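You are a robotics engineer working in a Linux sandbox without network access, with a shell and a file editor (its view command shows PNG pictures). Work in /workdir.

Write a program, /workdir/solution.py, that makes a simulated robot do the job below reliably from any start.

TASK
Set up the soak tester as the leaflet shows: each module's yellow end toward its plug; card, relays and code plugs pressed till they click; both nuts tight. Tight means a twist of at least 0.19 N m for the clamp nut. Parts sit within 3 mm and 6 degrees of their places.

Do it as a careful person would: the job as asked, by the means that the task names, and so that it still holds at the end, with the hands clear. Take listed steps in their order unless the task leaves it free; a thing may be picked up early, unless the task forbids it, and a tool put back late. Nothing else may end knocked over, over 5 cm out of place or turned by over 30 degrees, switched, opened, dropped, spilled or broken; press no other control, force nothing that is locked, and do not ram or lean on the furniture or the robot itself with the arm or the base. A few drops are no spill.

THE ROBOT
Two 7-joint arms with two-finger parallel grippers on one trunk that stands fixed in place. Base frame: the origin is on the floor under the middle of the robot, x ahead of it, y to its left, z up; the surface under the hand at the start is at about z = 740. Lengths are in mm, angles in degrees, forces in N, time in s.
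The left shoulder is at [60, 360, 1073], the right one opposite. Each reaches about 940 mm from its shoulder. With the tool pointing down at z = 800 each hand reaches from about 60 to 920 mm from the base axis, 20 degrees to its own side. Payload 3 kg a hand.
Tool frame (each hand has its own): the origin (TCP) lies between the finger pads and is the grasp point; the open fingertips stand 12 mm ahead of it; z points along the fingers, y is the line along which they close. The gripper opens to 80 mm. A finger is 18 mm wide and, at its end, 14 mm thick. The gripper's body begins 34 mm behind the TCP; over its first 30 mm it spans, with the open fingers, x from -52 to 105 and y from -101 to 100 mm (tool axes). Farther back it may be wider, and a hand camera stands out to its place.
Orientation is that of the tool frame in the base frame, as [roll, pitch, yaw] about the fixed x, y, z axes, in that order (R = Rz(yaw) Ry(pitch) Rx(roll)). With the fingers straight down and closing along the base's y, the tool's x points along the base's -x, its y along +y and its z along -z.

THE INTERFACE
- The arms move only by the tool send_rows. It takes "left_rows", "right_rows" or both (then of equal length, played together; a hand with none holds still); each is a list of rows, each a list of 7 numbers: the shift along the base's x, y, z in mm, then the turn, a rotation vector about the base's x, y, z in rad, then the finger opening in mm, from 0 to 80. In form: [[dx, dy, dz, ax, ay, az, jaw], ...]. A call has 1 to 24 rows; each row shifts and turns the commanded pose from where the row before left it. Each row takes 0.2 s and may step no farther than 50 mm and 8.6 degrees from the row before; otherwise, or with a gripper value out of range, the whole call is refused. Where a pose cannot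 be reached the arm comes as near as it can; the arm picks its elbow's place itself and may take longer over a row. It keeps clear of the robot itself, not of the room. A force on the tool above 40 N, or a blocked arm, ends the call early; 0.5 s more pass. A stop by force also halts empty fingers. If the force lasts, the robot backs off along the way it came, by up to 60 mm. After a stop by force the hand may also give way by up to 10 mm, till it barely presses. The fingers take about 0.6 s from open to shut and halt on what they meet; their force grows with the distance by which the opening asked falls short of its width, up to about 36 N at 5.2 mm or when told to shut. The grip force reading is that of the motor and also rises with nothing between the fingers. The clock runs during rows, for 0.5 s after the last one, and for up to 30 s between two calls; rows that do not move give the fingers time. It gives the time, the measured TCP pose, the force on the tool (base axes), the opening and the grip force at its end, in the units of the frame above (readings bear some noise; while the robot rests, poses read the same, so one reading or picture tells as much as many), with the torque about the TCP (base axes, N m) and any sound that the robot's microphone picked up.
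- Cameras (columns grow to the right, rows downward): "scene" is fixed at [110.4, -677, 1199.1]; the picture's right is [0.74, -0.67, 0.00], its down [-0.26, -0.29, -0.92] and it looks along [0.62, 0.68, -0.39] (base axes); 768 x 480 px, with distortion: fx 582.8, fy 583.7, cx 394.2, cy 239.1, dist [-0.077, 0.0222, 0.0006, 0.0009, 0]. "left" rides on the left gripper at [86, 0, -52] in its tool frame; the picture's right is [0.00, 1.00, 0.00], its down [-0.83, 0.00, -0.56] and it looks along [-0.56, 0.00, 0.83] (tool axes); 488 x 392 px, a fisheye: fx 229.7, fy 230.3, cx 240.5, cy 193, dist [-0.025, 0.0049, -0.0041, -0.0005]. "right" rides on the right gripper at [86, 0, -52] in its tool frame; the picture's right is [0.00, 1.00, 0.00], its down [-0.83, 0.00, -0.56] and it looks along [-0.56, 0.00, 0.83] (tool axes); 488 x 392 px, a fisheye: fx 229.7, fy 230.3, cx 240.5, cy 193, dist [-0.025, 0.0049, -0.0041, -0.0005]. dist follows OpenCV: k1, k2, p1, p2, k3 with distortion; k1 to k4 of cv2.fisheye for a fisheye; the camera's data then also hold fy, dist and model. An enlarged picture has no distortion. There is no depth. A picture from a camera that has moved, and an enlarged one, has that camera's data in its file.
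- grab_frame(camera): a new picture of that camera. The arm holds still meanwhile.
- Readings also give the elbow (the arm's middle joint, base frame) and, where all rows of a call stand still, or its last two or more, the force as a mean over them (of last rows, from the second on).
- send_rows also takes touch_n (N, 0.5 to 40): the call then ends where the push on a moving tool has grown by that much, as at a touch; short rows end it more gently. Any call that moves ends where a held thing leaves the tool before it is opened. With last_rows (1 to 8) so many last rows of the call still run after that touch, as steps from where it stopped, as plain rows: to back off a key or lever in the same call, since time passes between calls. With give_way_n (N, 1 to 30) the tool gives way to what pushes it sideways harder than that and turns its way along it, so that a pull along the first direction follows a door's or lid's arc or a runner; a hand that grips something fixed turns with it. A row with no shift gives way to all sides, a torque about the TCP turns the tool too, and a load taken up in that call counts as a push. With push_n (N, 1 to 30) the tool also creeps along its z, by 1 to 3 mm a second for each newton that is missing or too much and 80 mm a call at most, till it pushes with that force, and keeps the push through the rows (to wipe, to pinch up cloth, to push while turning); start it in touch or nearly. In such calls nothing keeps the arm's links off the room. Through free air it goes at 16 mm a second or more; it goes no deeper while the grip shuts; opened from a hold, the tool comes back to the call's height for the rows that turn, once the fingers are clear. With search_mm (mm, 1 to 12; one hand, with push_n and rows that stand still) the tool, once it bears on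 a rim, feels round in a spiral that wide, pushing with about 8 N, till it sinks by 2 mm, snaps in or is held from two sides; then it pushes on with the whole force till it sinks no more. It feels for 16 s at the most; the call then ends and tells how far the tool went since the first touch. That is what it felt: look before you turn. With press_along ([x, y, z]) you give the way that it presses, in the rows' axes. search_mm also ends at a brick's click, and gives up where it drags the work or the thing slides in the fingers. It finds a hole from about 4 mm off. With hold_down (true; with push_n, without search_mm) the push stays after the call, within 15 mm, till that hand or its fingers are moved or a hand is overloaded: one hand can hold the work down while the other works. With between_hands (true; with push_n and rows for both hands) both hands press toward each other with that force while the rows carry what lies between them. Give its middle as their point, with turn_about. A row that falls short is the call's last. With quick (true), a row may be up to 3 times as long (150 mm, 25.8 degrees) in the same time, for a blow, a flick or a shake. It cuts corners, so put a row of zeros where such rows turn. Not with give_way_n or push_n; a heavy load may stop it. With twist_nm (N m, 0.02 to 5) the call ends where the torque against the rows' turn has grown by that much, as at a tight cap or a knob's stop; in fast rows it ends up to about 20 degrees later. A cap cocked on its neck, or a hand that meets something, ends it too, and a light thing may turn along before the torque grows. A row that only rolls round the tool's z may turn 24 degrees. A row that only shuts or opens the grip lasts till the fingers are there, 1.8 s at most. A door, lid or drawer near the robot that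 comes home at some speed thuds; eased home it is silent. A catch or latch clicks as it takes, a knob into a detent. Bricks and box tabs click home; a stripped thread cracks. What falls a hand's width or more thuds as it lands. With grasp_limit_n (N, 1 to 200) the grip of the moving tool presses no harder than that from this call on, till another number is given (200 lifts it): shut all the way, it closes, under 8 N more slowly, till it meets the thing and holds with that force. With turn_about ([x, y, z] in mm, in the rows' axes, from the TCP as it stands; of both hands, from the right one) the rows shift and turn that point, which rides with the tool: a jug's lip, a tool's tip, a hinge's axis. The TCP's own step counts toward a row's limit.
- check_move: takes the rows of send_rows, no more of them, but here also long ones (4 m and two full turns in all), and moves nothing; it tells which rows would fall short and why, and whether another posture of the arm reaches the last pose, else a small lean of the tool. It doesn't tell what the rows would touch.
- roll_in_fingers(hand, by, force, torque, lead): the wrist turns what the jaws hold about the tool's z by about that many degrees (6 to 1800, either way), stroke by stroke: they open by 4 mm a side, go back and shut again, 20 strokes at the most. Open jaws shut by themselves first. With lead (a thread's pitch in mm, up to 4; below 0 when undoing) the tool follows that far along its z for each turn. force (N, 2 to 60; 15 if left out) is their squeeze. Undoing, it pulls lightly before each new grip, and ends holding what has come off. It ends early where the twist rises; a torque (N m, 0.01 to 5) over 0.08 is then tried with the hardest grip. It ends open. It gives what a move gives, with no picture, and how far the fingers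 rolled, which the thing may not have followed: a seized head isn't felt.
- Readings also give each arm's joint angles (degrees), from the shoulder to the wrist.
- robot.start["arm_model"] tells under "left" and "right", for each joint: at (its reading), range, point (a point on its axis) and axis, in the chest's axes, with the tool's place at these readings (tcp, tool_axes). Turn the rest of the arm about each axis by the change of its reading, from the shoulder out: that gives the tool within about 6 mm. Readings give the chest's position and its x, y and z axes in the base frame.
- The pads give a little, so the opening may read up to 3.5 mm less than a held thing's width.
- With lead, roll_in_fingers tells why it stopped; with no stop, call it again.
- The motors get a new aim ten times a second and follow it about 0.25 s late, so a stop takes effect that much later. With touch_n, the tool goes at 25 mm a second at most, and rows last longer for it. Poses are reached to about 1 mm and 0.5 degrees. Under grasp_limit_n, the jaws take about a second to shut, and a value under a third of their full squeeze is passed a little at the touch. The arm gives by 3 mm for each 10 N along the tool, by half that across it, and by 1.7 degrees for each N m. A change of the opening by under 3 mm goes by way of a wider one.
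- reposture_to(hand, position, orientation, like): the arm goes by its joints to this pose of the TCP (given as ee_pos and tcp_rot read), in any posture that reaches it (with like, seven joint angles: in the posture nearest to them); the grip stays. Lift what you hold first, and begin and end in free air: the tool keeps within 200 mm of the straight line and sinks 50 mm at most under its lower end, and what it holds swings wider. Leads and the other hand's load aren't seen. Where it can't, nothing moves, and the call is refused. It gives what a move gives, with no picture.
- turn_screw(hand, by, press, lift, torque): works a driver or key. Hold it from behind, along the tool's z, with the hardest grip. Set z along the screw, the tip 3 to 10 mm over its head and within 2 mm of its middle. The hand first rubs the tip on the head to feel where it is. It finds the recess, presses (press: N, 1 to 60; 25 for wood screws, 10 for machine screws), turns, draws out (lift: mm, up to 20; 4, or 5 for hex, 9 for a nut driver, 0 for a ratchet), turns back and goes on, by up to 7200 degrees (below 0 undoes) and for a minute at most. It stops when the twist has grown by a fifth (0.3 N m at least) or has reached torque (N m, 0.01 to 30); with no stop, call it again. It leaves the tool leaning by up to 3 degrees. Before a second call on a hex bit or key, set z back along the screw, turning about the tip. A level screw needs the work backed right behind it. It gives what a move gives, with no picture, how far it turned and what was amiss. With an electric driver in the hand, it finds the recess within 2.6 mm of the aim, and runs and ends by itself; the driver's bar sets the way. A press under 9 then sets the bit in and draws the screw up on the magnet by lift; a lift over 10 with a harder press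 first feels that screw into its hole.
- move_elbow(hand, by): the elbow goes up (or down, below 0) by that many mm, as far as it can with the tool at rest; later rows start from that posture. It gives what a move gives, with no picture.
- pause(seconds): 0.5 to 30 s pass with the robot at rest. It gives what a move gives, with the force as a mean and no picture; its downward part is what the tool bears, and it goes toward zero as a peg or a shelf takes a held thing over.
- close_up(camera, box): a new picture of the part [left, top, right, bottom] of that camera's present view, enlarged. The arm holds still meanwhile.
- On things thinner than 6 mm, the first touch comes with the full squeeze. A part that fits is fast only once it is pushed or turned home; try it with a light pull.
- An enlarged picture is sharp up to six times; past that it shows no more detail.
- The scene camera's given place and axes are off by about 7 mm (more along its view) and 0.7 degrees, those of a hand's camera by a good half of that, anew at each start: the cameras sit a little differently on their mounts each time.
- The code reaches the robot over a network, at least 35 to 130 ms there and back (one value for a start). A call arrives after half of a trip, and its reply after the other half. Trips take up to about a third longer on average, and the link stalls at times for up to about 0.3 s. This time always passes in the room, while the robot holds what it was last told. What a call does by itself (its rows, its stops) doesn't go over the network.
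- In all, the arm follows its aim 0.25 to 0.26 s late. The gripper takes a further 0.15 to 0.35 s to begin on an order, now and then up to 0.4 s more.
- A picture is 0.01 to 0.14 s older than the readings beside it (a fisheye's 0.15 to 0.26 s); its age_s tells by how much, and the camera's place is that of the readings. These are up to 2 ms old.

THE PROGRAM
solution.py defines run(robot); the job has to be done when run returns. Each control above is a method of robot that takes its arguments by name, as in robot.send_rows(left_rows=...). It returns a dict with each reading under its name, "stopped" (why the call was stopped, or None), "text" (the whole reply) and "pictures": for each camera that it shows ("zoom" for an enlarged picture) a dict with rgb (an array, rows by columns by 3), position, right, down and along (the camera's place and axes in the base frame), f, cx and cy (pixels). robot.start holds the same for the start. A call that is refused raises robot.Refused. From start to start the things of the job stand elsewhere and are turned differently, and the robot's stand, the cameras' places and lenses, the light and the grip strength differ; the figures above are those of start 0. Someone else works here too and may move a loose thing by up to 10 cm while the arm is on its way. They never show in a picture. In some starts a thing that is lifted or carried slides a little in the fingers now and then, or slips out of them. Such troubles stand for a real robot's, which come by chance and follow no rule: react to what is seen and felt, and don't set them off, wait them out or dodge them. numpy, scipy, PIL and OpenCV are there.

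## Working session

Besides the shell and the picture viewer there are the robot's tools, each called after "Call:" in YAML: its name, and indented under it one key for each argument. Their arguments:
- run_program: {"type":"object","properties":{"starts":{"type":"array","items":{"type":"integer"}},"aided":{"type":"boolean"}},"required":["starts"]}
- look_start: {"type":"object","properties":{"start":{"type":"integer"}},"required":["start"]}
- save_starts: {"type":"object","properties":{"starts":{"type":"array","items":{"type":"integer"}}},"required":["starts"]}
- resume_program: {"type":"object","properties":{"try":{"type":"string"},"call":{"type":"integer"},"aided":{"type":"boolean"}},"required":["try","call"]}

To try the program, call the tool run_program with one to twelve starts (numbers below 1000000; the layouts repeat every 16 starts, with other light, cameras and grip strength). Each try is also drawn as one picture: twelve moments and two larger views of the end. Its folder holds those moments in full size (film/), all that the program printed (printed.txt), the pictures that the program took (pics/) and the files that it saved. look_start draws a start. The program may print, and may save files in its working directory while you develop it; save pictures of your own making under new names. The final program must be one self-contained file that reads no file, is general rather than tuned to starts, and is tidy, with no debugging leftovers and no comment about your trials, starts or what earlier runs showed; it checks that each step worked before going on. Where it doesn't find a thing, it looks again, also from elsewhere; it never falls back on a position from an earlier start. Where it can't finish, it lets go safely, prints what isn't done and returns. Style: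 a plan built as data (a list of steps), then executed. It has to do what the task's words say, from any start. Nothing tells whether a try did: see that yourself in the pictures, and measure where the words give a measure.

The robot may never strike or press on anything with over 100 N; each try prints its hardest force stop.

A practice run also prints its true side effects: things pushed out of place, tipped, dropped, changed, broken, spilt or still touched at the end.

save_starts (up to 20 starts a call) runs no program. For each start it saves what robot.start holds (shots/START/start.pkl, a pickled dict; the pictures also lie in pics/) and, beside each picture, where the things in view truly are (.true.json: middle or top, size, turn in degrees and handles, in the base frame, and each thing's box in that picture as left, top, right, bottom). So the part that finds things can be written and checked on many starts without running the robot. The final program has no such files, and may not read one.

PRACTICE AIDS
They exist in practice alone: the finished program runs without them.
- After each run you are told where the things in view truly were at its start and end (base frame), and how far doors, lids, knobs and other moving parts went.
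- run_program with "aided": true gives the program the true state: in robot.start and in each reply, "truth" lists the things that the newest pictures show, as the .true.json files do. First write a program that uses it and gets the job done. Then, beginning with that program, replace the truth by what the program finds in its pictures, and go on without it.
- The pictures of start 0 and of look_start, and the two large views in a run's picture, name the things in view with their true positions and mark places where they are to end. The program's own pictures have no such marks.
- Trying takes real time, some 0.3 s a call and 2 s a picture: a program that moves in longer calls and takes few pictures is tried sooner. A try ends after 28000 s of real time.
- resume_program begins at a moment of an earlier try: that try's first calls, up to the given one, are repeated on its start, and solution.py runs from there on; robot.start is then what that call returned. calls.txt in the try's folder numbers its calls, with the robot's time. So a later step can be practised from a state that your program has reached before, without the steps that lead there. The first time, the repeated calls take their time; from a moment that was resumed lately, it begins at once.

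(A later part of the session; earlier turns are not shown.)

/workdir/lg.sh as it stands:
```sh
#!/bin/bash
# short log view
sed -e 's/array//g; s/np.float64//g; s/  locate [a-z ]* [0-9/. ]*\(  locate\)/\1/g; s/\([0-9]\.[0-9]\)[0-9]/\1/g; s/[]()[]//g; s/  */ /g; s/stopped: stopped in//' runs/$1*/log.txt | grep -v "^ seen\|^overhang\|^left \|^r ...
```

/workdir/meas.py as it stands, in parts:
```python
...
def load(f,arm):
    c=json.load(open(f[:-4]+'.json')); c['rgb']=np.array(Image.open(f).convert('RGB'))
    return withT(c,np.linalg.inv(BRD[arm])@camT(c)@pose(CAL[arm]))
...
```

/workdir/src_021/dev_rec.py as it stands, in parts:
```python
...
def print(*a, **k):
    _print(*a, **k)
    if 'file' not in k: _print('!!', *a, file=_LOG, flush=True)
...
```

```bash
cd /workdir; ./lg.sh 023_start1 200 | head -60
```

```text
survey 0 {} 231.7 , -1.8
 grip 18.8 -0.0 0.7 -0.1 0.0 1.3 -0.0 0.6
 REPOSTURE left 26. 37. -50. 99. 32. 59. -36.
survey 0 {'clamp bar': 1} 231.7 , -1.8
 locate clamp bar 238/0.3/91 -> -132.7, 19.5, 4.0, -1. , 0.0, -0.0, -3 call 117
clamp bar call 117 left via -207. 0. -1. -0. 0. 80.9 -149.6 21.2 -3 grip 10.0 -3. 0. 29. 69. -69. -69.
 grip 10.0 -0.0 -0.0 -1.4 0. 0.4 -0.1 0.8
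 hand 0.1 0. -0.5 0. 0.4 -0.0 0.8 10.0
 down -1.2 21. 52. 18. 93. -22. 39. -40.
 locate clamp bar -> -185.1, -0.9 , -1.4, -0.9, 0. , -0.2, 0 call 143
clamp bar call 143 left via -207. 0. -1. -0. 0. 84.1 -201.5 -0.9 0 grip 10.0 -13.5 0. 29. 69. -69. -69.
 grip 9.5 0.3 -0.9 1.3 -0.0 1.1 0.0 0.7
 hand -0.2 1.2 -0.9 0.0 -1.3 0.0 0.9 9.5
 down -0.6 26. 49. 13. 94. -16. 39. -43.
 locate clamp bar -> -186.2, -1.0, -1.3, -0.9, 0. , -0.2, 0 call 168
clamp bar call 168 left via -207. 0. -1. -0. 0. 84.1 -202.6 -1.1 0 grip 10.0 -13.5 -0.3 29. 67. -73. -73.
 grip 9.8 0.0 -0.7 1.2 0.0 0.2 0.1 0.7
 hand 0.0 0.3 -2.3 -0.0 0.5 -0.2 0.9 9.8
 down -1.8 27. 47. 10. 97. -5. 33. -52.
 locate clamp bar -> -187. , 0.2, -1.3, -0.9, 0. , -0.2, 0 call 193
clamp bar call 193 left via -207. 0. -1. -0. 0. 84.1 -203.4 0.3 0 grip 10.0 -13.5 -0.3 29. 67. -73. -73.
 grip 9.5 0.0 0.1 0.8 0. 0.4 0.2 0.7
 hand 0.0 0.3 -2.1 -0.0 0.5 -0.2 0.8 9.5
 down -2.0 31. 47. 6. 97. 1. 33. -56.
 locate clamp bar -> -186.8, 0.3 , -1.3, -0.9, -0. , -0.2, 0 call 218
clamp bar call 218 left via -207. 0. -1. -0. 0. 84.1 -203.2 0.2 0 grip 10.0 -13.5 0.3 29. 72. -66. -66.
 grip 9.6 0.8 -0.4 0.4 -0.0 -0.1 -0.4 0.5
 hand -0.6 0.4 -2.8 -0.0 0.9 0.2 0.8 9.6
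 down -1.7 38. 48. -0. 92. -5. 42. -49.
 locate clamp bar -> -188.2, -0.2, -0.1, -0.9, 0. , -0.3, 0 call 243
clamp bar call 243 left via -207. 0. -1. -0. 0. 86.6 -204.1 -0.2 0 grip 10.0 -15. 0. 29. 69. -69. -69.
 grip 9.8 1.0 0.7 1.4 -0.0 3.7 -0.4 0.8
 hand -0.5 -0.2 -3.6 0.0 -2.0 0.3 0.7 9.8
 down -3.2 38. 48. -1. 95. 2. 37. -55.
 locate clamp bar 208/0.2/77 -> -187.4, -1.1, -1.4, 0.9, -0. , -0.2, -180 call 268
clamp bar call 268 left via -207. 0. 1. 0. 0. 84.1 -203.8 -1.1 -180 grip 10.0 13.5 -0. 29. 69. 69. 69.
 grip 9.5 0.4 -1.1 2.2 -0.0 1.0 0.1 0.7
 hand -0.0 -0.3 -2.2 -0.0 -1.4 0.0 0.8 9.5
 down -1.0 40. 48. -3. 94. 3. 39. -55.
 locate clamp bar -> -185.8, 0.6 , -1.2, -0.9, -0. , -0.2, 0 call 293
!! clamp bar: the clamp bar does not come to stand
TROUBLE call 293 -133.6 56.3 164.4 53. 36. -26. 94. 18. 55. 65.
 REPOSTURE left 10. 29. -31. 100. 18. 55. -27.
survey 0 {'clamp bar': 1} 231.7 , -1.8
 locate clamp bar 174/0.2/76 -> -185.5, 0.4, -1.4, 0.9, 0. , -0.2, -180 call 322
clamp bar call 322 left via -207. 0. 1. 0. 0. 84.1 -201.9 0.4 -180 grip 10.0 13.5 -0. 29. 69. 69. 69.
 grip 9.7 0.1 0.6 -0.1 -0. 2.7 -0.0 0.7
 hand -0.0 -0.3 -2.6 -0.0 -1.2 -0.0 0.9 9.7
 down -2.7 22. 50. 17. 94. -19. 39. -42.
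 locate clamp bar -> -185.9, -0.3, -1.4, -0.9, 0. , -0.2, 0 call 348
clamp bar call 348 left via -207. 0. -1. -0. 0. 84.1 -202.3 -0.3 0 grip 10.0 -13.5 0. 29. 69. -69. -69.
 grip 9.5 0.5 0.7 1.1 -0.0 3.1 -0.1 0.7
 hand -0.1 -0.3 -2.3 0.0 -1.7 0.0 0.8 9.5
 down -1.8 26. 48. 12. 94. -14. 38. -45.
 locate clamp bar 211/0.2/76 -> -188.9, -1.0, -1.2, -0.9, 0. , -0.2, 0 call 373
clamp bar call 373 left via -207. 0. -1. -0. 0. 84.1 -205.3 -1.0 0 grip 10.0 -13.4 1.1 29. 67. -73. -73.
 grip 9.5 0.0 -0.4 1.2 0.0 0.4 0.3 0.7
 hand 0.1 0.2 -2.6 0.0 0.5 -0.2 0.9 9.5
 down -1.9 28. 47. 9. 98. -4. 33. -53.
 locate clamp bar -> -187.0, 0.2, -1.4, -0.9, 0. , -0.2, 0 call 398
```

```bash
cd /workdir; ./lg.sh 023_start3 200 | head -40; echo ......; ./lg.sh 023_start3 200 | tail -48
```

```text
survey 0 {} 305.2 , 140.8
 grip 19.1 0.3 -0.3 -1.5 0. -0.5 0.2 1.0
 REPOSTURE left 28. 39. -53. 99. 36. 60. -38.
survey 0 {'clamp bar': 1} 305.2 , 140.8
 locate clamp bar 374/0.4/3 -> -120.3, -18.1, 2.3, -0., -0., -1., -136 call 117
clamp bar call 117 right via -90. -280. 0. 0. -1. 150.2 -120.3 -18.1 -136 grip 18.0 0. -0. 17. 127. 127. -0.
 grip 17.6 0.0 0.1 -1.0 0. 0.5 -0.1 0.9
 hand 0.0 0.0 0.0 -0. 0.3 -0.0 0.9 17.3
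 down -1.1 6. 43. -3. 107. 5. 30. -31.
 locate clamp bar 346/0.4/1 -> -89.3, -281.0, 2.2, -0., -0., -1., 153 call 142
clamp bar call 142 right via -73.7 -308.0 0.8 -0. -0.5 97.9 -89.3 -281.0 153 grip 24.0 5.5 -122. 6.9 -0. -175. -0.
 grip 23.7 0.1 -0.3 0.4 -0.0 0.5 0.1 1.0
 rolled 0.1 -17. 54. -2. 88. 36. 90. 23. 0.6 -0.1 0.4 0.0 -0.0 0.0 23.7
 locate clamp bar -> -78.3, -298.8, 1.0, 0.8, 0. , -0.4, -60 call 167
clamp bar call 167 right via -92.5 -299.2 0.8 0. -0.4 0.0 -70.8 -311.7 -60 grip 0 14.4 0.0 9.0 61. 106. 36.
 drag from 0.7 1.4 -0.1 -21.6 12.5 0. -0.5 0. -0.1
 pushing 0.7 1.4 -0.2 -2.4 -0.2 6.7
 drag to -19.9 13.0 -10.2 1.5 -1.7 5.5 None
 locate clamp bar 327/0.4/1 -> -91.9, -281.5, 2.3, -0., -0., -1., -149 call 188
clamp bar call 188 right via -74.4 -311.6 0.8 -0. -0.4 97.5 -91.9 -281.5 -149 grip 24.0 -2.3 -122. 4.8 172. 0. 54.
 grip 24.0 0.0 0.1 0.3 -0.0 0.2 0.0 0.9
 rolled 1.7 -47. 46. 36. 112. -8. 49. -129. -0.2 0.9 -1.1 -0.0 0. -0.0 24.0
 locate clamp bar locate clamp bar 415/0.7/107 -> -81.2, -300.5 , -1.9 , -0.9, -0. , -0.2, 121 call 213
clamp bar call 213 right via -41.5 -294.7 -1. -0. 0. 84.8 -72.8 -314.6 121 grip 10.0 -13.5 0.3 29. 72. -66. -66.
 grip 9.6 -0.2 -0.4 -1.3 0.0 2.2 -0.2 0.5
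 hand 0.1 0.1 -0.5 0. -0.4 -0.0 0.8 9.6
 down -1.6 -5. 48. 10. 95. -14. 42. -18.
 locate clamp bar locate clamp bar 436/0.7/107 -> -50.9, -276.0, -1.9, -0.9, 0. , -0.2, 120 call 238
clamp bar call 238 right via -41.5 -294.7 -1. -0. 0. 84.3 -42.7 -290.3 120 grip 10.0 -13.5 0. 29. 69. -69. -69.
 grip 10.0 -0.0 -0.3 -1.0 0.0 1.3 -0.2 0.6
 hand 0.1 0.0 -0.7 0.0 -0.1 -0.0 0.9 10.0
 down -2.4 5. 46. -2. 99. 4. 35. -29.
 locate clamp bar locate clamp bar 425/0.7/107 -> -51.2, -277.1, -2.0, 0.9, -0. , -0.2, -60 call 263
clamp bar call 263 right via -41.5 -294.7 1. 0. 0. 84.4 -43.0 -291.3 -60 grip 10.0 13.5 -0. 29. 69. 69. 69.
 grip 9.7 -0.0 -0.2 -0.2 0.0 0.6 -0.2 0.7
 hand -0.0 -0.0 -0.9 0.0 0.3 0.0 0.9 9.7
 down -1.7 13. 46. -10. 99. 13. 36. -35.
 locate clamp bar locate clamp bar 418/0.7/108 -> -51.4, -275.2, -2.2, 0.9, 0. , -0.2, -60 call 288
!! clamp bar: the clamp bar does not come to stand
TROUBLE call 288 -84.5 -245.3 164.4 63. 37. -55. 120. 9. 21. 55.
......
!! NOT DONE clamp bar: given up
 REPOSTURE right 12. 30. -33. 101. 19. 55. -29.
 grip 59.6 0.0 -0.0 -0.0 -0.0 -0. 0.0 0.7
survey 0 {'card': 1} 305.2 , 140.8
 locate card 487/0.3/86 -> -74.5, -73.5, -0.9, -0.9, 0.2, -0.0, -105 call 1373
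FORCED DRAG True
card call 1373 right via -114.9 -23.7 -0.9 0.2 -0.0 0.0 -63.0 -53.7 -105 grip 0 -17.1 4.7 21.8 -97. -40. 78.
 drag from 0.6 -0.1 0.2 -51.9 30. 0. -0.7 0.1 0.5
 pushing 0.8 0.0 0.1 -1.7 -0.3 4.3
 drag to -50.6 27.7 -18.5 1. -1.4 3.1 None
 locate card 247/0.1/87 235/0.1/89 locate card 245/0.1/87 -> None call 1395
card call 1395 left via -170.0 11.5 -0.9 0.1 0. 10.7 -113.6 -26.3 -105 grip 46.0 -7.2 1.9 23. -76. -58. 58.
!! card: the card is not where it was
TROUBLE call 1398 -141.3 -98.3 130.8 thud, thud 36. 54. 10. 63. -14. 64. 18.
survey 0 {'card': 1} 305.2 , 140.8
 locate card -> -81.7 , -66.2, -2.7 , -0.9, 0.2, -0.0, -97 call 1426
card call 1426 right via -125.2 -14.8 -0.9 0.2 -0.0 0.0 -73.2 -44.8 -97 grip 0 -16.9 4.4 22.8 -89. -45. 74.
 drag from 0.4 -0.6 0.9 -51.9 30. 0. -0.1 -0.3 0.2
 pushing 0.7 -0.3 0.6 -1.7 0.8 5.4
 drag to -49.8 28.0 -16.8 2.8 -3. 4.5 None
 locate card locate card 190/0.2/8 129/0.1/169 -> None call 1448
card call 1448 right via -140.0 11.5 -0.9 0.1 0. 10.7 -122.9 -17.0 -96 grip 46.0 -7.2 1.9 23. 62. -80. -80.
!! card: the card is not where it was
TROUBLE call 1451 -216.1 -61.1 93.7 6. 24. 19. 126. -13. 31. -124.
survey 1 {'card': 1} 305.2 , 140.8
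 locate card 636/0.4/81 -> -87. , -60.3, -3.6, -0.9, 0.2, 0.0, -90 call 1490
card call 1490 right via -140.0 11.5 -0.9 -0.1 0. 41.2 -81.1 -38.1 -90 grip 46.0 -11.6 -17.3 23. 82. -43. -43.
 grip 45.1 -0.2 0.0 -0.0 0.3 0.0 -0.4 0.8
!! card: the right arm was stopped: out of reach
TROUBLE call 1503 -126.2 -33.9 34.8 65. 72. -50. 72. -164. -33. 67.
 REPOSTURE right 66. 70. -50. 73. -163. -33. 67.
!! card: a move was refused: it found no way there; nothing moved
TROUBLE call 1506 -129.7 -32.6 47.2 66. 70. -50. 73. -163. -33. 67.
 REPOSTURE right 66. 69. -50. 74. -163. -33. 66.
!! card: a move was refused: it found no way there; nothing moved
TROUBLE call 1509 -130.5 -32.4 57.1 66. 69. -50. 74. -163. -33. 66.
 REPOSTURE right 66. 67. -51. 76. -163. -33. 66.
!! card: a move was refused: it found no way there; nothing moved
TROUBLE call 1512 -133.6 -33.5 65.9 66. 67. -51. 76. -163. -33. 66.
!! NOT DONE card: given up
 REPOSTURE right 67. 65. -51. 78. -162. -33. 66.
!! a move was refused: it found no way there; nothing moved
 REPOSTURE right 68. 64. -52. 79. -162. -33. 65.
!! a move was refused: it found no way there; nothing moved
 REPOSTURE right 68. 62. -52. 80. -162. -33. 65.
!! a move was refused: it found no way there; nothing moved
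 REPOSTURE right 46. 44. -39. 90. -164. -33. 87.
!! a move was refused: it found no way there; nothing moved
```

```bash
cd /workdir; ./lg.sh 023_start2 200 | head -60; echo; ./lg.sh 023_start5 200 | head -70
```

```text
survey 0 {} 278.3, -12.5
!! SETUP the clamp bar is not where it was
clamp bar call 84 left via -150. -80. 0. 0. 1. 11.1 125.4 263.3 -172 grip 20.6 -0. -70. 29.6 13. 19. 90.
!! clamp bar: the clamp bar is not where it was
TROUBLE call 86 68. 253.8 222.4 6. 44. 10. 72. -24. 49. -55.
survey 0 {} 278.3, -12.5
clamp bar call 106 left via -150. -80. 0. 0. 1. 8.8 95.1 172.2 -173 grip 20.0 -0. -70. 29. 11. 11. 90.
 grip 19.2 1.0 1.0 -3.0 -0.0 1.5 -0.0 0.8
 hand 0.2 2.1 -3.9 0. 3.4 0.0 0.7 17.7
 down 0.7 28. 48. 8. 97. -26. 22. -35.
clamp bar call 125 right final 8. 0. 0. 0. 1. 3.0 -150. -80. 0 grip 18.0 0. 0. 29.6 3. -3. 90.
!! clamp bar: the clamp bar is not where it was
TROUBLE call 128 -199.1 -99.6 189.4 4. 12. 18. 125. 0. 42. -69.
survey 1 {} 278.3, -12.5
clamp bar call 156 right final 8. 0. 0. 0. 1. 3.8 -143.7 -79.4 0 grip 18.0 -0. -25. 29. 0. 0. 90.
 grip 17.8 -0.0 0.6 0.1 -0.0 -0.4 -0.2 0.8
 hand 0.0 -0.0 -0.2 -0.0 0.0 0.0 0.8 17.8
 seated 0.3 -0.5 -0.5 -0.1 0.1 -0.0 0.8
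 grip 59.7 -0.0 0.1 0.1 -0.0 0. 0.2 0.8
survey 0 {'card': 1} 278.3, -12.5
 locate card -> -88.2, -64.1, 0.9 , -0.8, -0.1, 0.4, -46 call 223
FORCED DRAG True
card call 223 right via -163.9 -51.8 -0.8 -0.1 0.4 0.0 -103.9 -51.8 -46 grip 0 -19.9 -2.8 34.4 -16. -60. 42.
 drag from 1.1 1.0 -0.2 -60. 0. 0. 0.2 0.5 1. 
 pushing 0.7 1.2 -0.4 0.4 0.8 5.2
 drag to -56.8 0.7 -19.4 3.5 -0.7 3.1 None
 locate card -> -120.7, -60.6, -11.9, 1. , -0. , 0.0, 105 call 245
card call 245 left via -178.5 19.9 1. 0. -0. 14.7 -126.7 -38.5 105 grip 60.0 12.2 0. 38.0 122. 0. 133.
 grip 59.4 -0.1 -0.0 0.2 0.0 -0. -0.1 0.8
 PIVOT? 0.9
 hand -0.3 -0.5 0.0 -0.1 0.5 -0.2 0.8 59.4
 down -0.1 23. 51. 19. 93. -29. 42. -62.
 locate card 589/0.4/96 -> -189.6 , -0.3, -11.5, -1. , -0. , 0.0, -120 call 271
card call 271 left final 66. 0. 0. 0. 1. 22.2 -178.2 19.5 -120 grip 60.0 -12.4 0. 43.2 0. -40. 0.
 grip 59.1 -0.0 0.0 0.3 0.0 0. 0. 0.9
 PIVOT? 0.7
 hand 0.3 0.0 -0.0 -0.0 0.9 0. 0.7 59.1

survey 0 {} 251.9, -121.0
 grip 19.8 -0.0 -0.1 0.1 0.0 -0.2 0.1 0.8
 REPOSTURE left 22. 35. -46. 99. 29. 58. -34.
survey 0 {'clamp bar': 1} 251.9, -121.0
 locate clamp bar 285/0.3/77 -> -155.2, -60.1, -1.5, -0.9, -0. , -0.2, 1 call 117
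clamp bar call 117 right via -41.5 -225.2 -1. -0. 0. 85.7 -171.6 -60.4 1 grip 10.0 -13.5 0. 29. -69. -69. 69.
!! clamp bar: the right arm was  row 7 right hand: the force on the tool changed by as much as was aske
TROUBLE call 125 -136.8 -59.3 9.4 7. 49. 18. 92. -10. 54. -63.
survey 0 {'clamp bar': 1} 251.9, -121.0
 locate clamp bar 291/0.3/76 -> -155.0, -60.4, -1.5, -0.9, -0. , -0.2, 1 call 155
clamp bar call 155 left via -147. -40. -1. -0. 0. 84.3 -171.4 -60.6 1 grip 10.0 -13.5 -0.3 29. 67. -73. -73.
 grip 9.5 0.2 -0.7 0.7 0.0 0.3 0.2 0.7
 hand -0.2 0.4 -0.4 0.0 -0.3 -0.1 0.8 9.5
 down -0.1 23. 61. 18. 73. -16. 46. -47.
 locate clamp bar 232/0.3/77 -> -127.6, -39.9, -0.8, -0.9, 0. , -0.2, 0 call 181
clamp bar call 181 right via -41.5 -225.2 -1. -0. 0. 85.0 -144.0 -40.0 0 grip 10.0 -12. 0. 29. -69. -69. 69.
 grip 9.7 0.0 0.1 -1.2 0. 1.0 0.1 0.7
 hand 0.0 0.1 -1.2 0.0 0.2 0.0 0.9 9.7
 down -2.7 14. 46. -10. 98. 11. 35. 29.
 locate clamp bar 225/0.3/74 -> -52.4, -242.4, -0.9, 0.9, 0. , -0.2, 60 call 209
clamp bar call 209 right via -36.8 -215.1 0.3 0. 0.9 37.2 -44.2 -228.1 60 grip 24.0 10.5 122. 13.2 0. 75. 0.
 grip 23.2 1.1 2.1 1.5 -0.2 -3.4 -0.7 0.6
 rolled -1.4 44. 70. -30. 65. -3. 93. -38. -0.2 0.1 0.1 0.0 0.1 0.0 23.5
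 locate clamp bar 227/0.4/178 -> -33.9, -210.3, 2.6, -0., 0., 1., 61 call 234
clamp bar call 234 right final 8. 0. 0. 0. 1. 9.6 -33.9 -210.3 -119 grip 18.0 0. 25. 30.1 -6. 6. 90.
 grip 17.7 -0.3 0.1 -1.6 0.0 0.8 -0.1 0.9
 hand 0. -0.0 -0.3 -0.0 0.2 0.0 0.9 17.7
 more -2.2
 seated 0.0 -0.6 -0.7 -0.0 -0.4 -0.0 0.7
 grip 59.7 0. 0.0 -0.1 -0.0 -0. 0.0 0.8
 REPOSTURE right 19. 34. -42. 99. 26. 58. -33.
survey 0 {'card': 1} 251.9, -121.0
 locate card -> -72.6, -3.6, -2.2, -0.8, -0. , 0.5 , -2 call 303
FORCED DRAG True
card call 303 left via -152.6 -2.8 -0.8 -0. 0.5 0.0 -92.6 -2.8 -2 grip 0 -19.5 -0.0 34.2 -1. -60. 2.
 drag from 1.5 -0.6 0.0 -60. 0. 0. -0.9 0. 0.9
 pushing 0.8 -1.6 -0.4 1. 0.2 5.1
 drag to -57.8 -0.9 -21.6 4.7 0.7 4.6 None
 locate card 453/0.4/67 340/0.2/6 locate card -> None call 327
card call 327 right final 66. 0. 0. 0. 1. 9.9 -150.5 -3.7 -2 grip 60.0 -1.5 0. 42.6 0. -30. 0.
!! card: the card is not where it was
TROUBLE call 329 -131.2 46.4 96.3 28. 61. -3. 53. 17. 93. 25.
survey 0 {'card': 1} 251.9, -121.0
 locate card 411/0.2/119 -> -72.9, -4.6, -2.2, -0.8, -0. , 0.4, -2 call 359
card call 359 right final 66. 0. 0. 0. 1. 20.9 -92.9 -3.9 -2 grip 60.0 -8.4 0. 44.2 69. -0. -166.
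 grip 59.1 0. 0. -0. 0. 0. -0. 0.0
 PIVOT? 0.9
 hand -0.0 0.1 -4.8 -0.0 0.4 0.0 0.9 59.1
 press 15 -4.7 snap
 REPOSTURE right 10. 30. -31. 100. 18. 55. -28.
```

```bash
cd /workdir; cat off.py | head -70; cat t3.py
```

```text
# offline helpers
import pickle, glob, json, time
log=print
for _f in ('a_base','b_tester','c_parts','c_strays','d_plan'): exec(open(f'/workdir/src/{_f}.py').read())
np.set_printoptions(precision=2, suppress=True, linewidth=170)
class FakeArm:
    def __init__(s,corr,frame,gain=np.ones(3),w=80): s.correction,s.frame,s.gain,s.w=corr,frame,gain,w
    def reading(s,what): return s.w
def surveys():
    for d in sorted(glob.glob('runs/009_*')+glob.glob('runs/010_*')):
        S=pickle.load(open(d+'/survey.pkl','rb')); n=int(d.split('start')[1]); out={}
        for arm in ('left','right'):
            pics,corr,tester=S[arm]
            g=bench_gain(View(pics[3],FakeArm(corr,np.eye(4))))
            out[arm]=([View(p,FakeArm(corr,tester,g)) for p in pics],tester)
        yield n,out,json.load(open(f'shots/{n}/pics/000_scene.true.json'))['things']
def draw(view,items,solids=()):
    im=np.clip(view.rgb,0,255).astype(np.uint8).copy()
    for kind,pose in items:
        for sh in kind.shapes:
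            p,n=outline_of(view,kind,sh,pose,solids)
            if len(p):
                for q in view.project(apply(pose,p)): cv2.circle(im,tuple(int(round(a)) for a in q),0,(255,0,255),-1)
    return im[::-1,::-1]
def save(ims,name,cols=4,scale=1.0):
    h=max(i.shape[0] for i in ims); w=max(i.shape[1] for i in ims)
    W=np.zeros((h*((len(ims)+cols-1)//cols),w*min(cols,len(ims)),3),np.uint8)
    for k,i in enumerate(ims): W[k//cols*h:k//cols*h+i.shape[0],k%cols*w:k%cols*w+i.shape[1]]=i
    if scale!=1: W=cv2.resize(W,None,fx=scale,fy=scale,interpolation=cv2.INTER_AREA)
    cv2.imwrite(name,W[...,::-1])
from PIL import Image
CAL0={'right':np.array([-0.13,-2.17,1.51,-0.11,0.05,-0.47]),'left':np.array([0.74,2.38,6.02,-0.07,-0.21,-0.08])}
BRD0={'right':nudge(np.array([779.67,-50.77,754.11,0,0,0.1])),'left':nudge(np.array([780.18,-50.61,753.39,0,0,-0.05]))}
def load4(k,arm):
    f=f'runs/004_start0/pics/{k:03d}_zoom'; c=json.load(open(f+'.json')); c['rgb']=np.array(Image.open(f+'.png').convert('RGB'))
    return View(c,FakeArm(nudge(CAL0[arm]),BRD0[arm],np.ones(3)*1.05))
def records(d):
    out=[]
    with open(sorted(glob.glob(f'runs/{d}*'))[0]+'/rec.pkl','rb') as f:
        while True:
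            try: out.append(pickle.load(f))
            except EOFError: return out
def pic(R,i):
    p=list(R[i][2]['pictures'].values())[0]
    return {**p,'rgb':cv2.imdecode(p['rgb'],1)}
KN={k.name:k for k in KINDS}; KN['bar']=BAR
def dumps(d,R=None):
    R=R or records(d); out=[]
    with open(sorted(glob.glob(f'runs/{d}*'))[0]+'/dump.pkl','rb') as f:
        while True:
            try: tag,name,vs,pose=pickle.load(f)
            except EOFError: return out
            views=[]
            for call,cam,tool,op,gain in vs:
                v=View(pic(R,call),FakeArm(np.eye(4),np.eye(4),gain,op)); v.camera,v.tool=cam,tool; v.call=call; v.arm=R[call][1]['camera']; views.append(v)
            out.append((tag,KN[name],views,pose))
def cell_of(d,call=None):
    import zlib,types
    g=globals()
    if 'Cell' not in g or True:
        g.setdefault('CALLS',[0]); g['dump']=lambda *a:None
        exec(open('/workdir/src/e_cell.py').read(),g)
    f=open(sorted(glob.glob(f'runs/{d}*'))[0]+'/states.pkl','rb'); S={}
    while True:
        try: c,z=pickle.load(f); S[c]=z
        except EOFError: break
    st=pickle.loads(zlib.decompress(S[call or min(S)]))
    real=Arm.__init__; Arm.__init__=lambda s,r,n:None; cell=Cell(None); Arm.__init__=real
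    for a,dd in zip(cell.arms,st['arms']): a.mishaps=[]; a.keeps_level=False; vars(a).update(dd)
    cell.parts=[Part(KN[n],dd['pose'],dd['seated']) for n,dd in st['parts']]; cell.lost_near={}
from off import *
import off,sys
L=pickle.load(open('/tmp/located.pkl','rb'))
cell=cell_of('016_start21'); PLAN=off.PLAN
holder=cell.holder; cell.holder=[]
for i in [int(a) for a in sys.argv[1:]] or range(len(L)):
    name,pose,kn=L[i]
    if pose is None: continue
    kind=KN[name]
    seats=[s for s in PLAN if s.kind is kind and s.action=='install' and not any(KN[a] is kind and gap(p,s.seat)<1 for a,p in kn)]
    step=seats[0]
    part=Part(kind,pose)
    cell.parts=[Part(KN[a],p,True) for a,p in kn]+[part]
    t=time.time(); txt=[]
    for k in range(5):
        try: leg=cell.choose(step)
        except Trouble: txt.append('NONE'); break
        a,b=leg.start@leg.grip.tool,leg.goal@leg.grip.tool
        txt.append(f"{leg.arm.name[0]}{'F' if leg.final else ''} c{leg.cost:.0f} lean {tilt_of(a@DOWN):.0f}>{tilt_of(b@DOWN):.0f} up{tilt_of(leg.goal):.0f}")
        if leg.final: break
        part.pose=grounded(kind,levelled(kind,leg.goal))
    print(i,name,kind.middle(pose).round(),round(tilt_of(pose)),' | '.join(txt),f'{time.time()-t:.0f}s',flush=True)
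```

```bash
cd /workdir; cat > t9.py <<'EOF'
import pickle,numpy as np
np.set_printoptions(precision=1,suppress=True,linewidth=200)
f=open('runs/023_start3/rec.pkl','rb'); i=0
while True:
    try: n,kw,r=pickle.load(f)
    except EOFError: break
    if i==0: print({k:[j.get('range') for j in v['joints']] if 'joints' in v else v.keys() for k,v in r['arm_model'].items()} if 'arm_model' in r else r.keys())
    if 1470<=i<=1510 and n not in('close_up','grab_frame'):
        print(i,n,len(kw.get('right_rows',kw.get('left_rows',[]))),np.array(r['right_ee_pos']),np.array(r['right_tcp_rot']),np.array(r['right_joint angles']).round(),r['stopped'], r['text'][:260].replace('\n',' ') if 'reach' in r['text'] else '')
    i+=1
EOF
python t9.py
```

```text
{'left': dict_keys(['at', 'range', 'point', 'axis', 'slides', 'tcp', 'tool_axes']), 'right': dict_keys(['at', 'range', 'point', 'axis', 'slides', 'tcp', 'tool_axes'])}
1473 send_rows 10 [ 690.1 -549.4  949.1] [179.5   0.  179.9] [ -1.  28. -18. 100.  11.  54. -24.] None 
1477 send_rows 10 [ 690.4 -549.1  949. ] [179.5   0.  179.9] [ -1.  28. -18. 100.  11.  54. -24.] None 
1481 send_rows 9 [ 690.3 -549.3  948.9] [179.5  -0.1 179.9] [ -1.  28. -18. 100.  11.  54. -24.] None 
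1482 send_rows 24 [ 706.4 -141.3  869. ] [180.   29.9 -44.9] [  -2.   49.   21.   78.   10.   72. -126.] None 
1484 send_rows 11 [ 687.8 -148.6  870.1] [-179.7   30.   -89.5] [  -4.   34.   20.  106.   30.   38. -102.] None 
1486 send_rows 12 [631.1 -68.  865.9] [-179.9   -0.1  -44.9] [  18.   31.   10.  107.   -8.   42. -103.] None 
1488 send_rows 24 [663.7 -98.1 864.6] [-176.3   13.1  152.2] [ 54.  37. -31. 106.   8.  37.  51.] None 
1489 send_rows 5 [ 666.9 -101.6  864.2] [179.8  15.  135.5] [ 57.  38. -34. 106.  10.  36.  66.] None 
1491 send_rows 24 [ 611.3 -129.1  850.7] [-149.6  -29.7  -67.3] [ 73.  38. -53. 126. -69.   2. -18.] None 
1492 send_rows 9 [ 596.  -137.1  845.1] [178.5 -49.2 -13.2] [  83.   48.  -63.  121. -109.   -2.  -13.] None 
1494 send_rows 8 [617.8 -39.7 847.3] [177.9 -49.4 -12.9] [  89.   82.  -80.   92. -118.  -33.   25.] None 
1496 send_rows 5 [617.8 -39.6 847.4] [177.9 -49.4 -12.9] [  89.   82.  -80.   92. -118.  -33.   25.] None 
1497 send_rows 9 [ 673.3 -103.5  787.2] [178.4 -49.5 -13.3] [  76.   77.  -68.   90. -119.  -19.   17.] None 
1499 send_rows 7 [ 673.5 -106.9  758.7] [178.4 -49.5 -13.3] [  75.   80.  -66.   89. -117.  -17.   17.] None 
1500 send_rows 5 [ 673.3 -106.4  758.6] [179.2 -49.7 -13.9] [  75.   79.  -65.   90. -117.  -16.   17.] None 
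1502 send_rows 6 [ 673.3 -106.1  774.3] [179.1 -49.6 -13.8] [  75.   77.  -66.   91. -118.  -17.   16.] None 
1503 send_rows 13 [653.7 -84.7 788.8] [-175.3  -39.3  -30.9] [  65.   72.  -50.   72. -164.  -33.   67.] None time: 3955.0 left_ee_pos: [690.9, 548.6, 949.3] left_tcp_rot: [179.8, -0.2, 179.8] left_wrist_force: [0.4, -0.5, 0.0] left_wrist_torque: [-0.02, 0.01, 0.01] left_width: 80.0 left_grasp_force: 0.0 left_joint angles: [-11.8, 26.4, -5.4, 100.4, 2.7, 53.5, -18.4] 
1504 send_rows 3 [653.6 -84.5 788.8] [-175.2  -39.3  -30.9] [  65.   72.  -50.   72. -164.  -32.   67.] None 
1505 send_rows 14 [651.4 -84.3 790.4] [-174.8  -38.8  -32. ] [  65.   71.  -50.   72. -163.  -33.   67.] None time: 3957.5 left_ee_pos: [690.9, 548.6, 949.2] left_tcp_rot: [179.8, -0.2, 179.8] left_wrist_force: [0.1, 0.4, -0.3] left_wrist_torque: [0.03, 0.04, -0.03] left_width: 80.0 left_grasp_force: 0.1 left_joint angles: [-11.8, 26.4, -5.4, 100.4, 2.7, 53.6, -18.4] 
1506 send_rows 24 [650.2 -83.4 801.2] [-174.2  -38.7  -32.4] [  66.   70.  -50.   73. -163.  -33.   67.] None time: 3958.5 left_ee_pos: [691.0, 548.5, 949.2] left_tcp_rot: [179.8, -0.3, 179.8] left_wrist_force: [0.5, 0.6, 0.2] left_wrist_torque: [0.01, 0.0, -0.01] left_width: 80.0 left_grasp_force: 0.1 left_joint angles: [-11.8, 26.4, -5.4, 100.4, 2.7, 53.6, -18.4] le
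1507 send_rows 3 [650.2 -83.4 801.2] [-174.2  -38.7  -32.3] [  66.   70.  -50.   73. -163.  -33.   67.] None 
1508 send_rows 14 [649.1 -83.7 802.4] [-173.5  -38.6  -33.3] [  66.   69.  -50.   74. -163.  -32.   67.] None time: 3961.0 left_ee_pos: [690.9, 548.5, 949.2] left_tcp_rot: [179.8, -0.3, 179.8] left_wrist_force: [0.4, 0.4, -1.1] left_wrist_torque: [0.01, 0.0, 0.0] left_width: 80.0 left_grasp_force: 0.1 left_joint angles: [-11.8, 26.4, -5.4, 100.4, 2.7, 53.6, -18.4] lef
1509 send_rows 24 [649.4 -83.2 811.1] [-173.6  -38.6  -33.2] [  66.   69.  -50.   74. -163.  -33.   66.] None time: 3961.9 left_ee_pos: [690.9, 548.5, 949.2] left_tcp_rot: [179.8, -0.2, 179.8] left_wrist_force: [0.9, -0.8, 0.5] left_wrist_torque: [-0.02, 0.01, 0.0] left_width: 80.0 left_grasp_force: 0.1 left_joint angles: [-11.8, 26.4, -5.4, 100.4, 2.7, 53.6, -18.4] l
1510 send_rows 3 [649.4 -83.2 811.2] [-173.6  -38.6  -33.2] [  66.   69.  -50.   74. -163.  -33.   66.] None 
```

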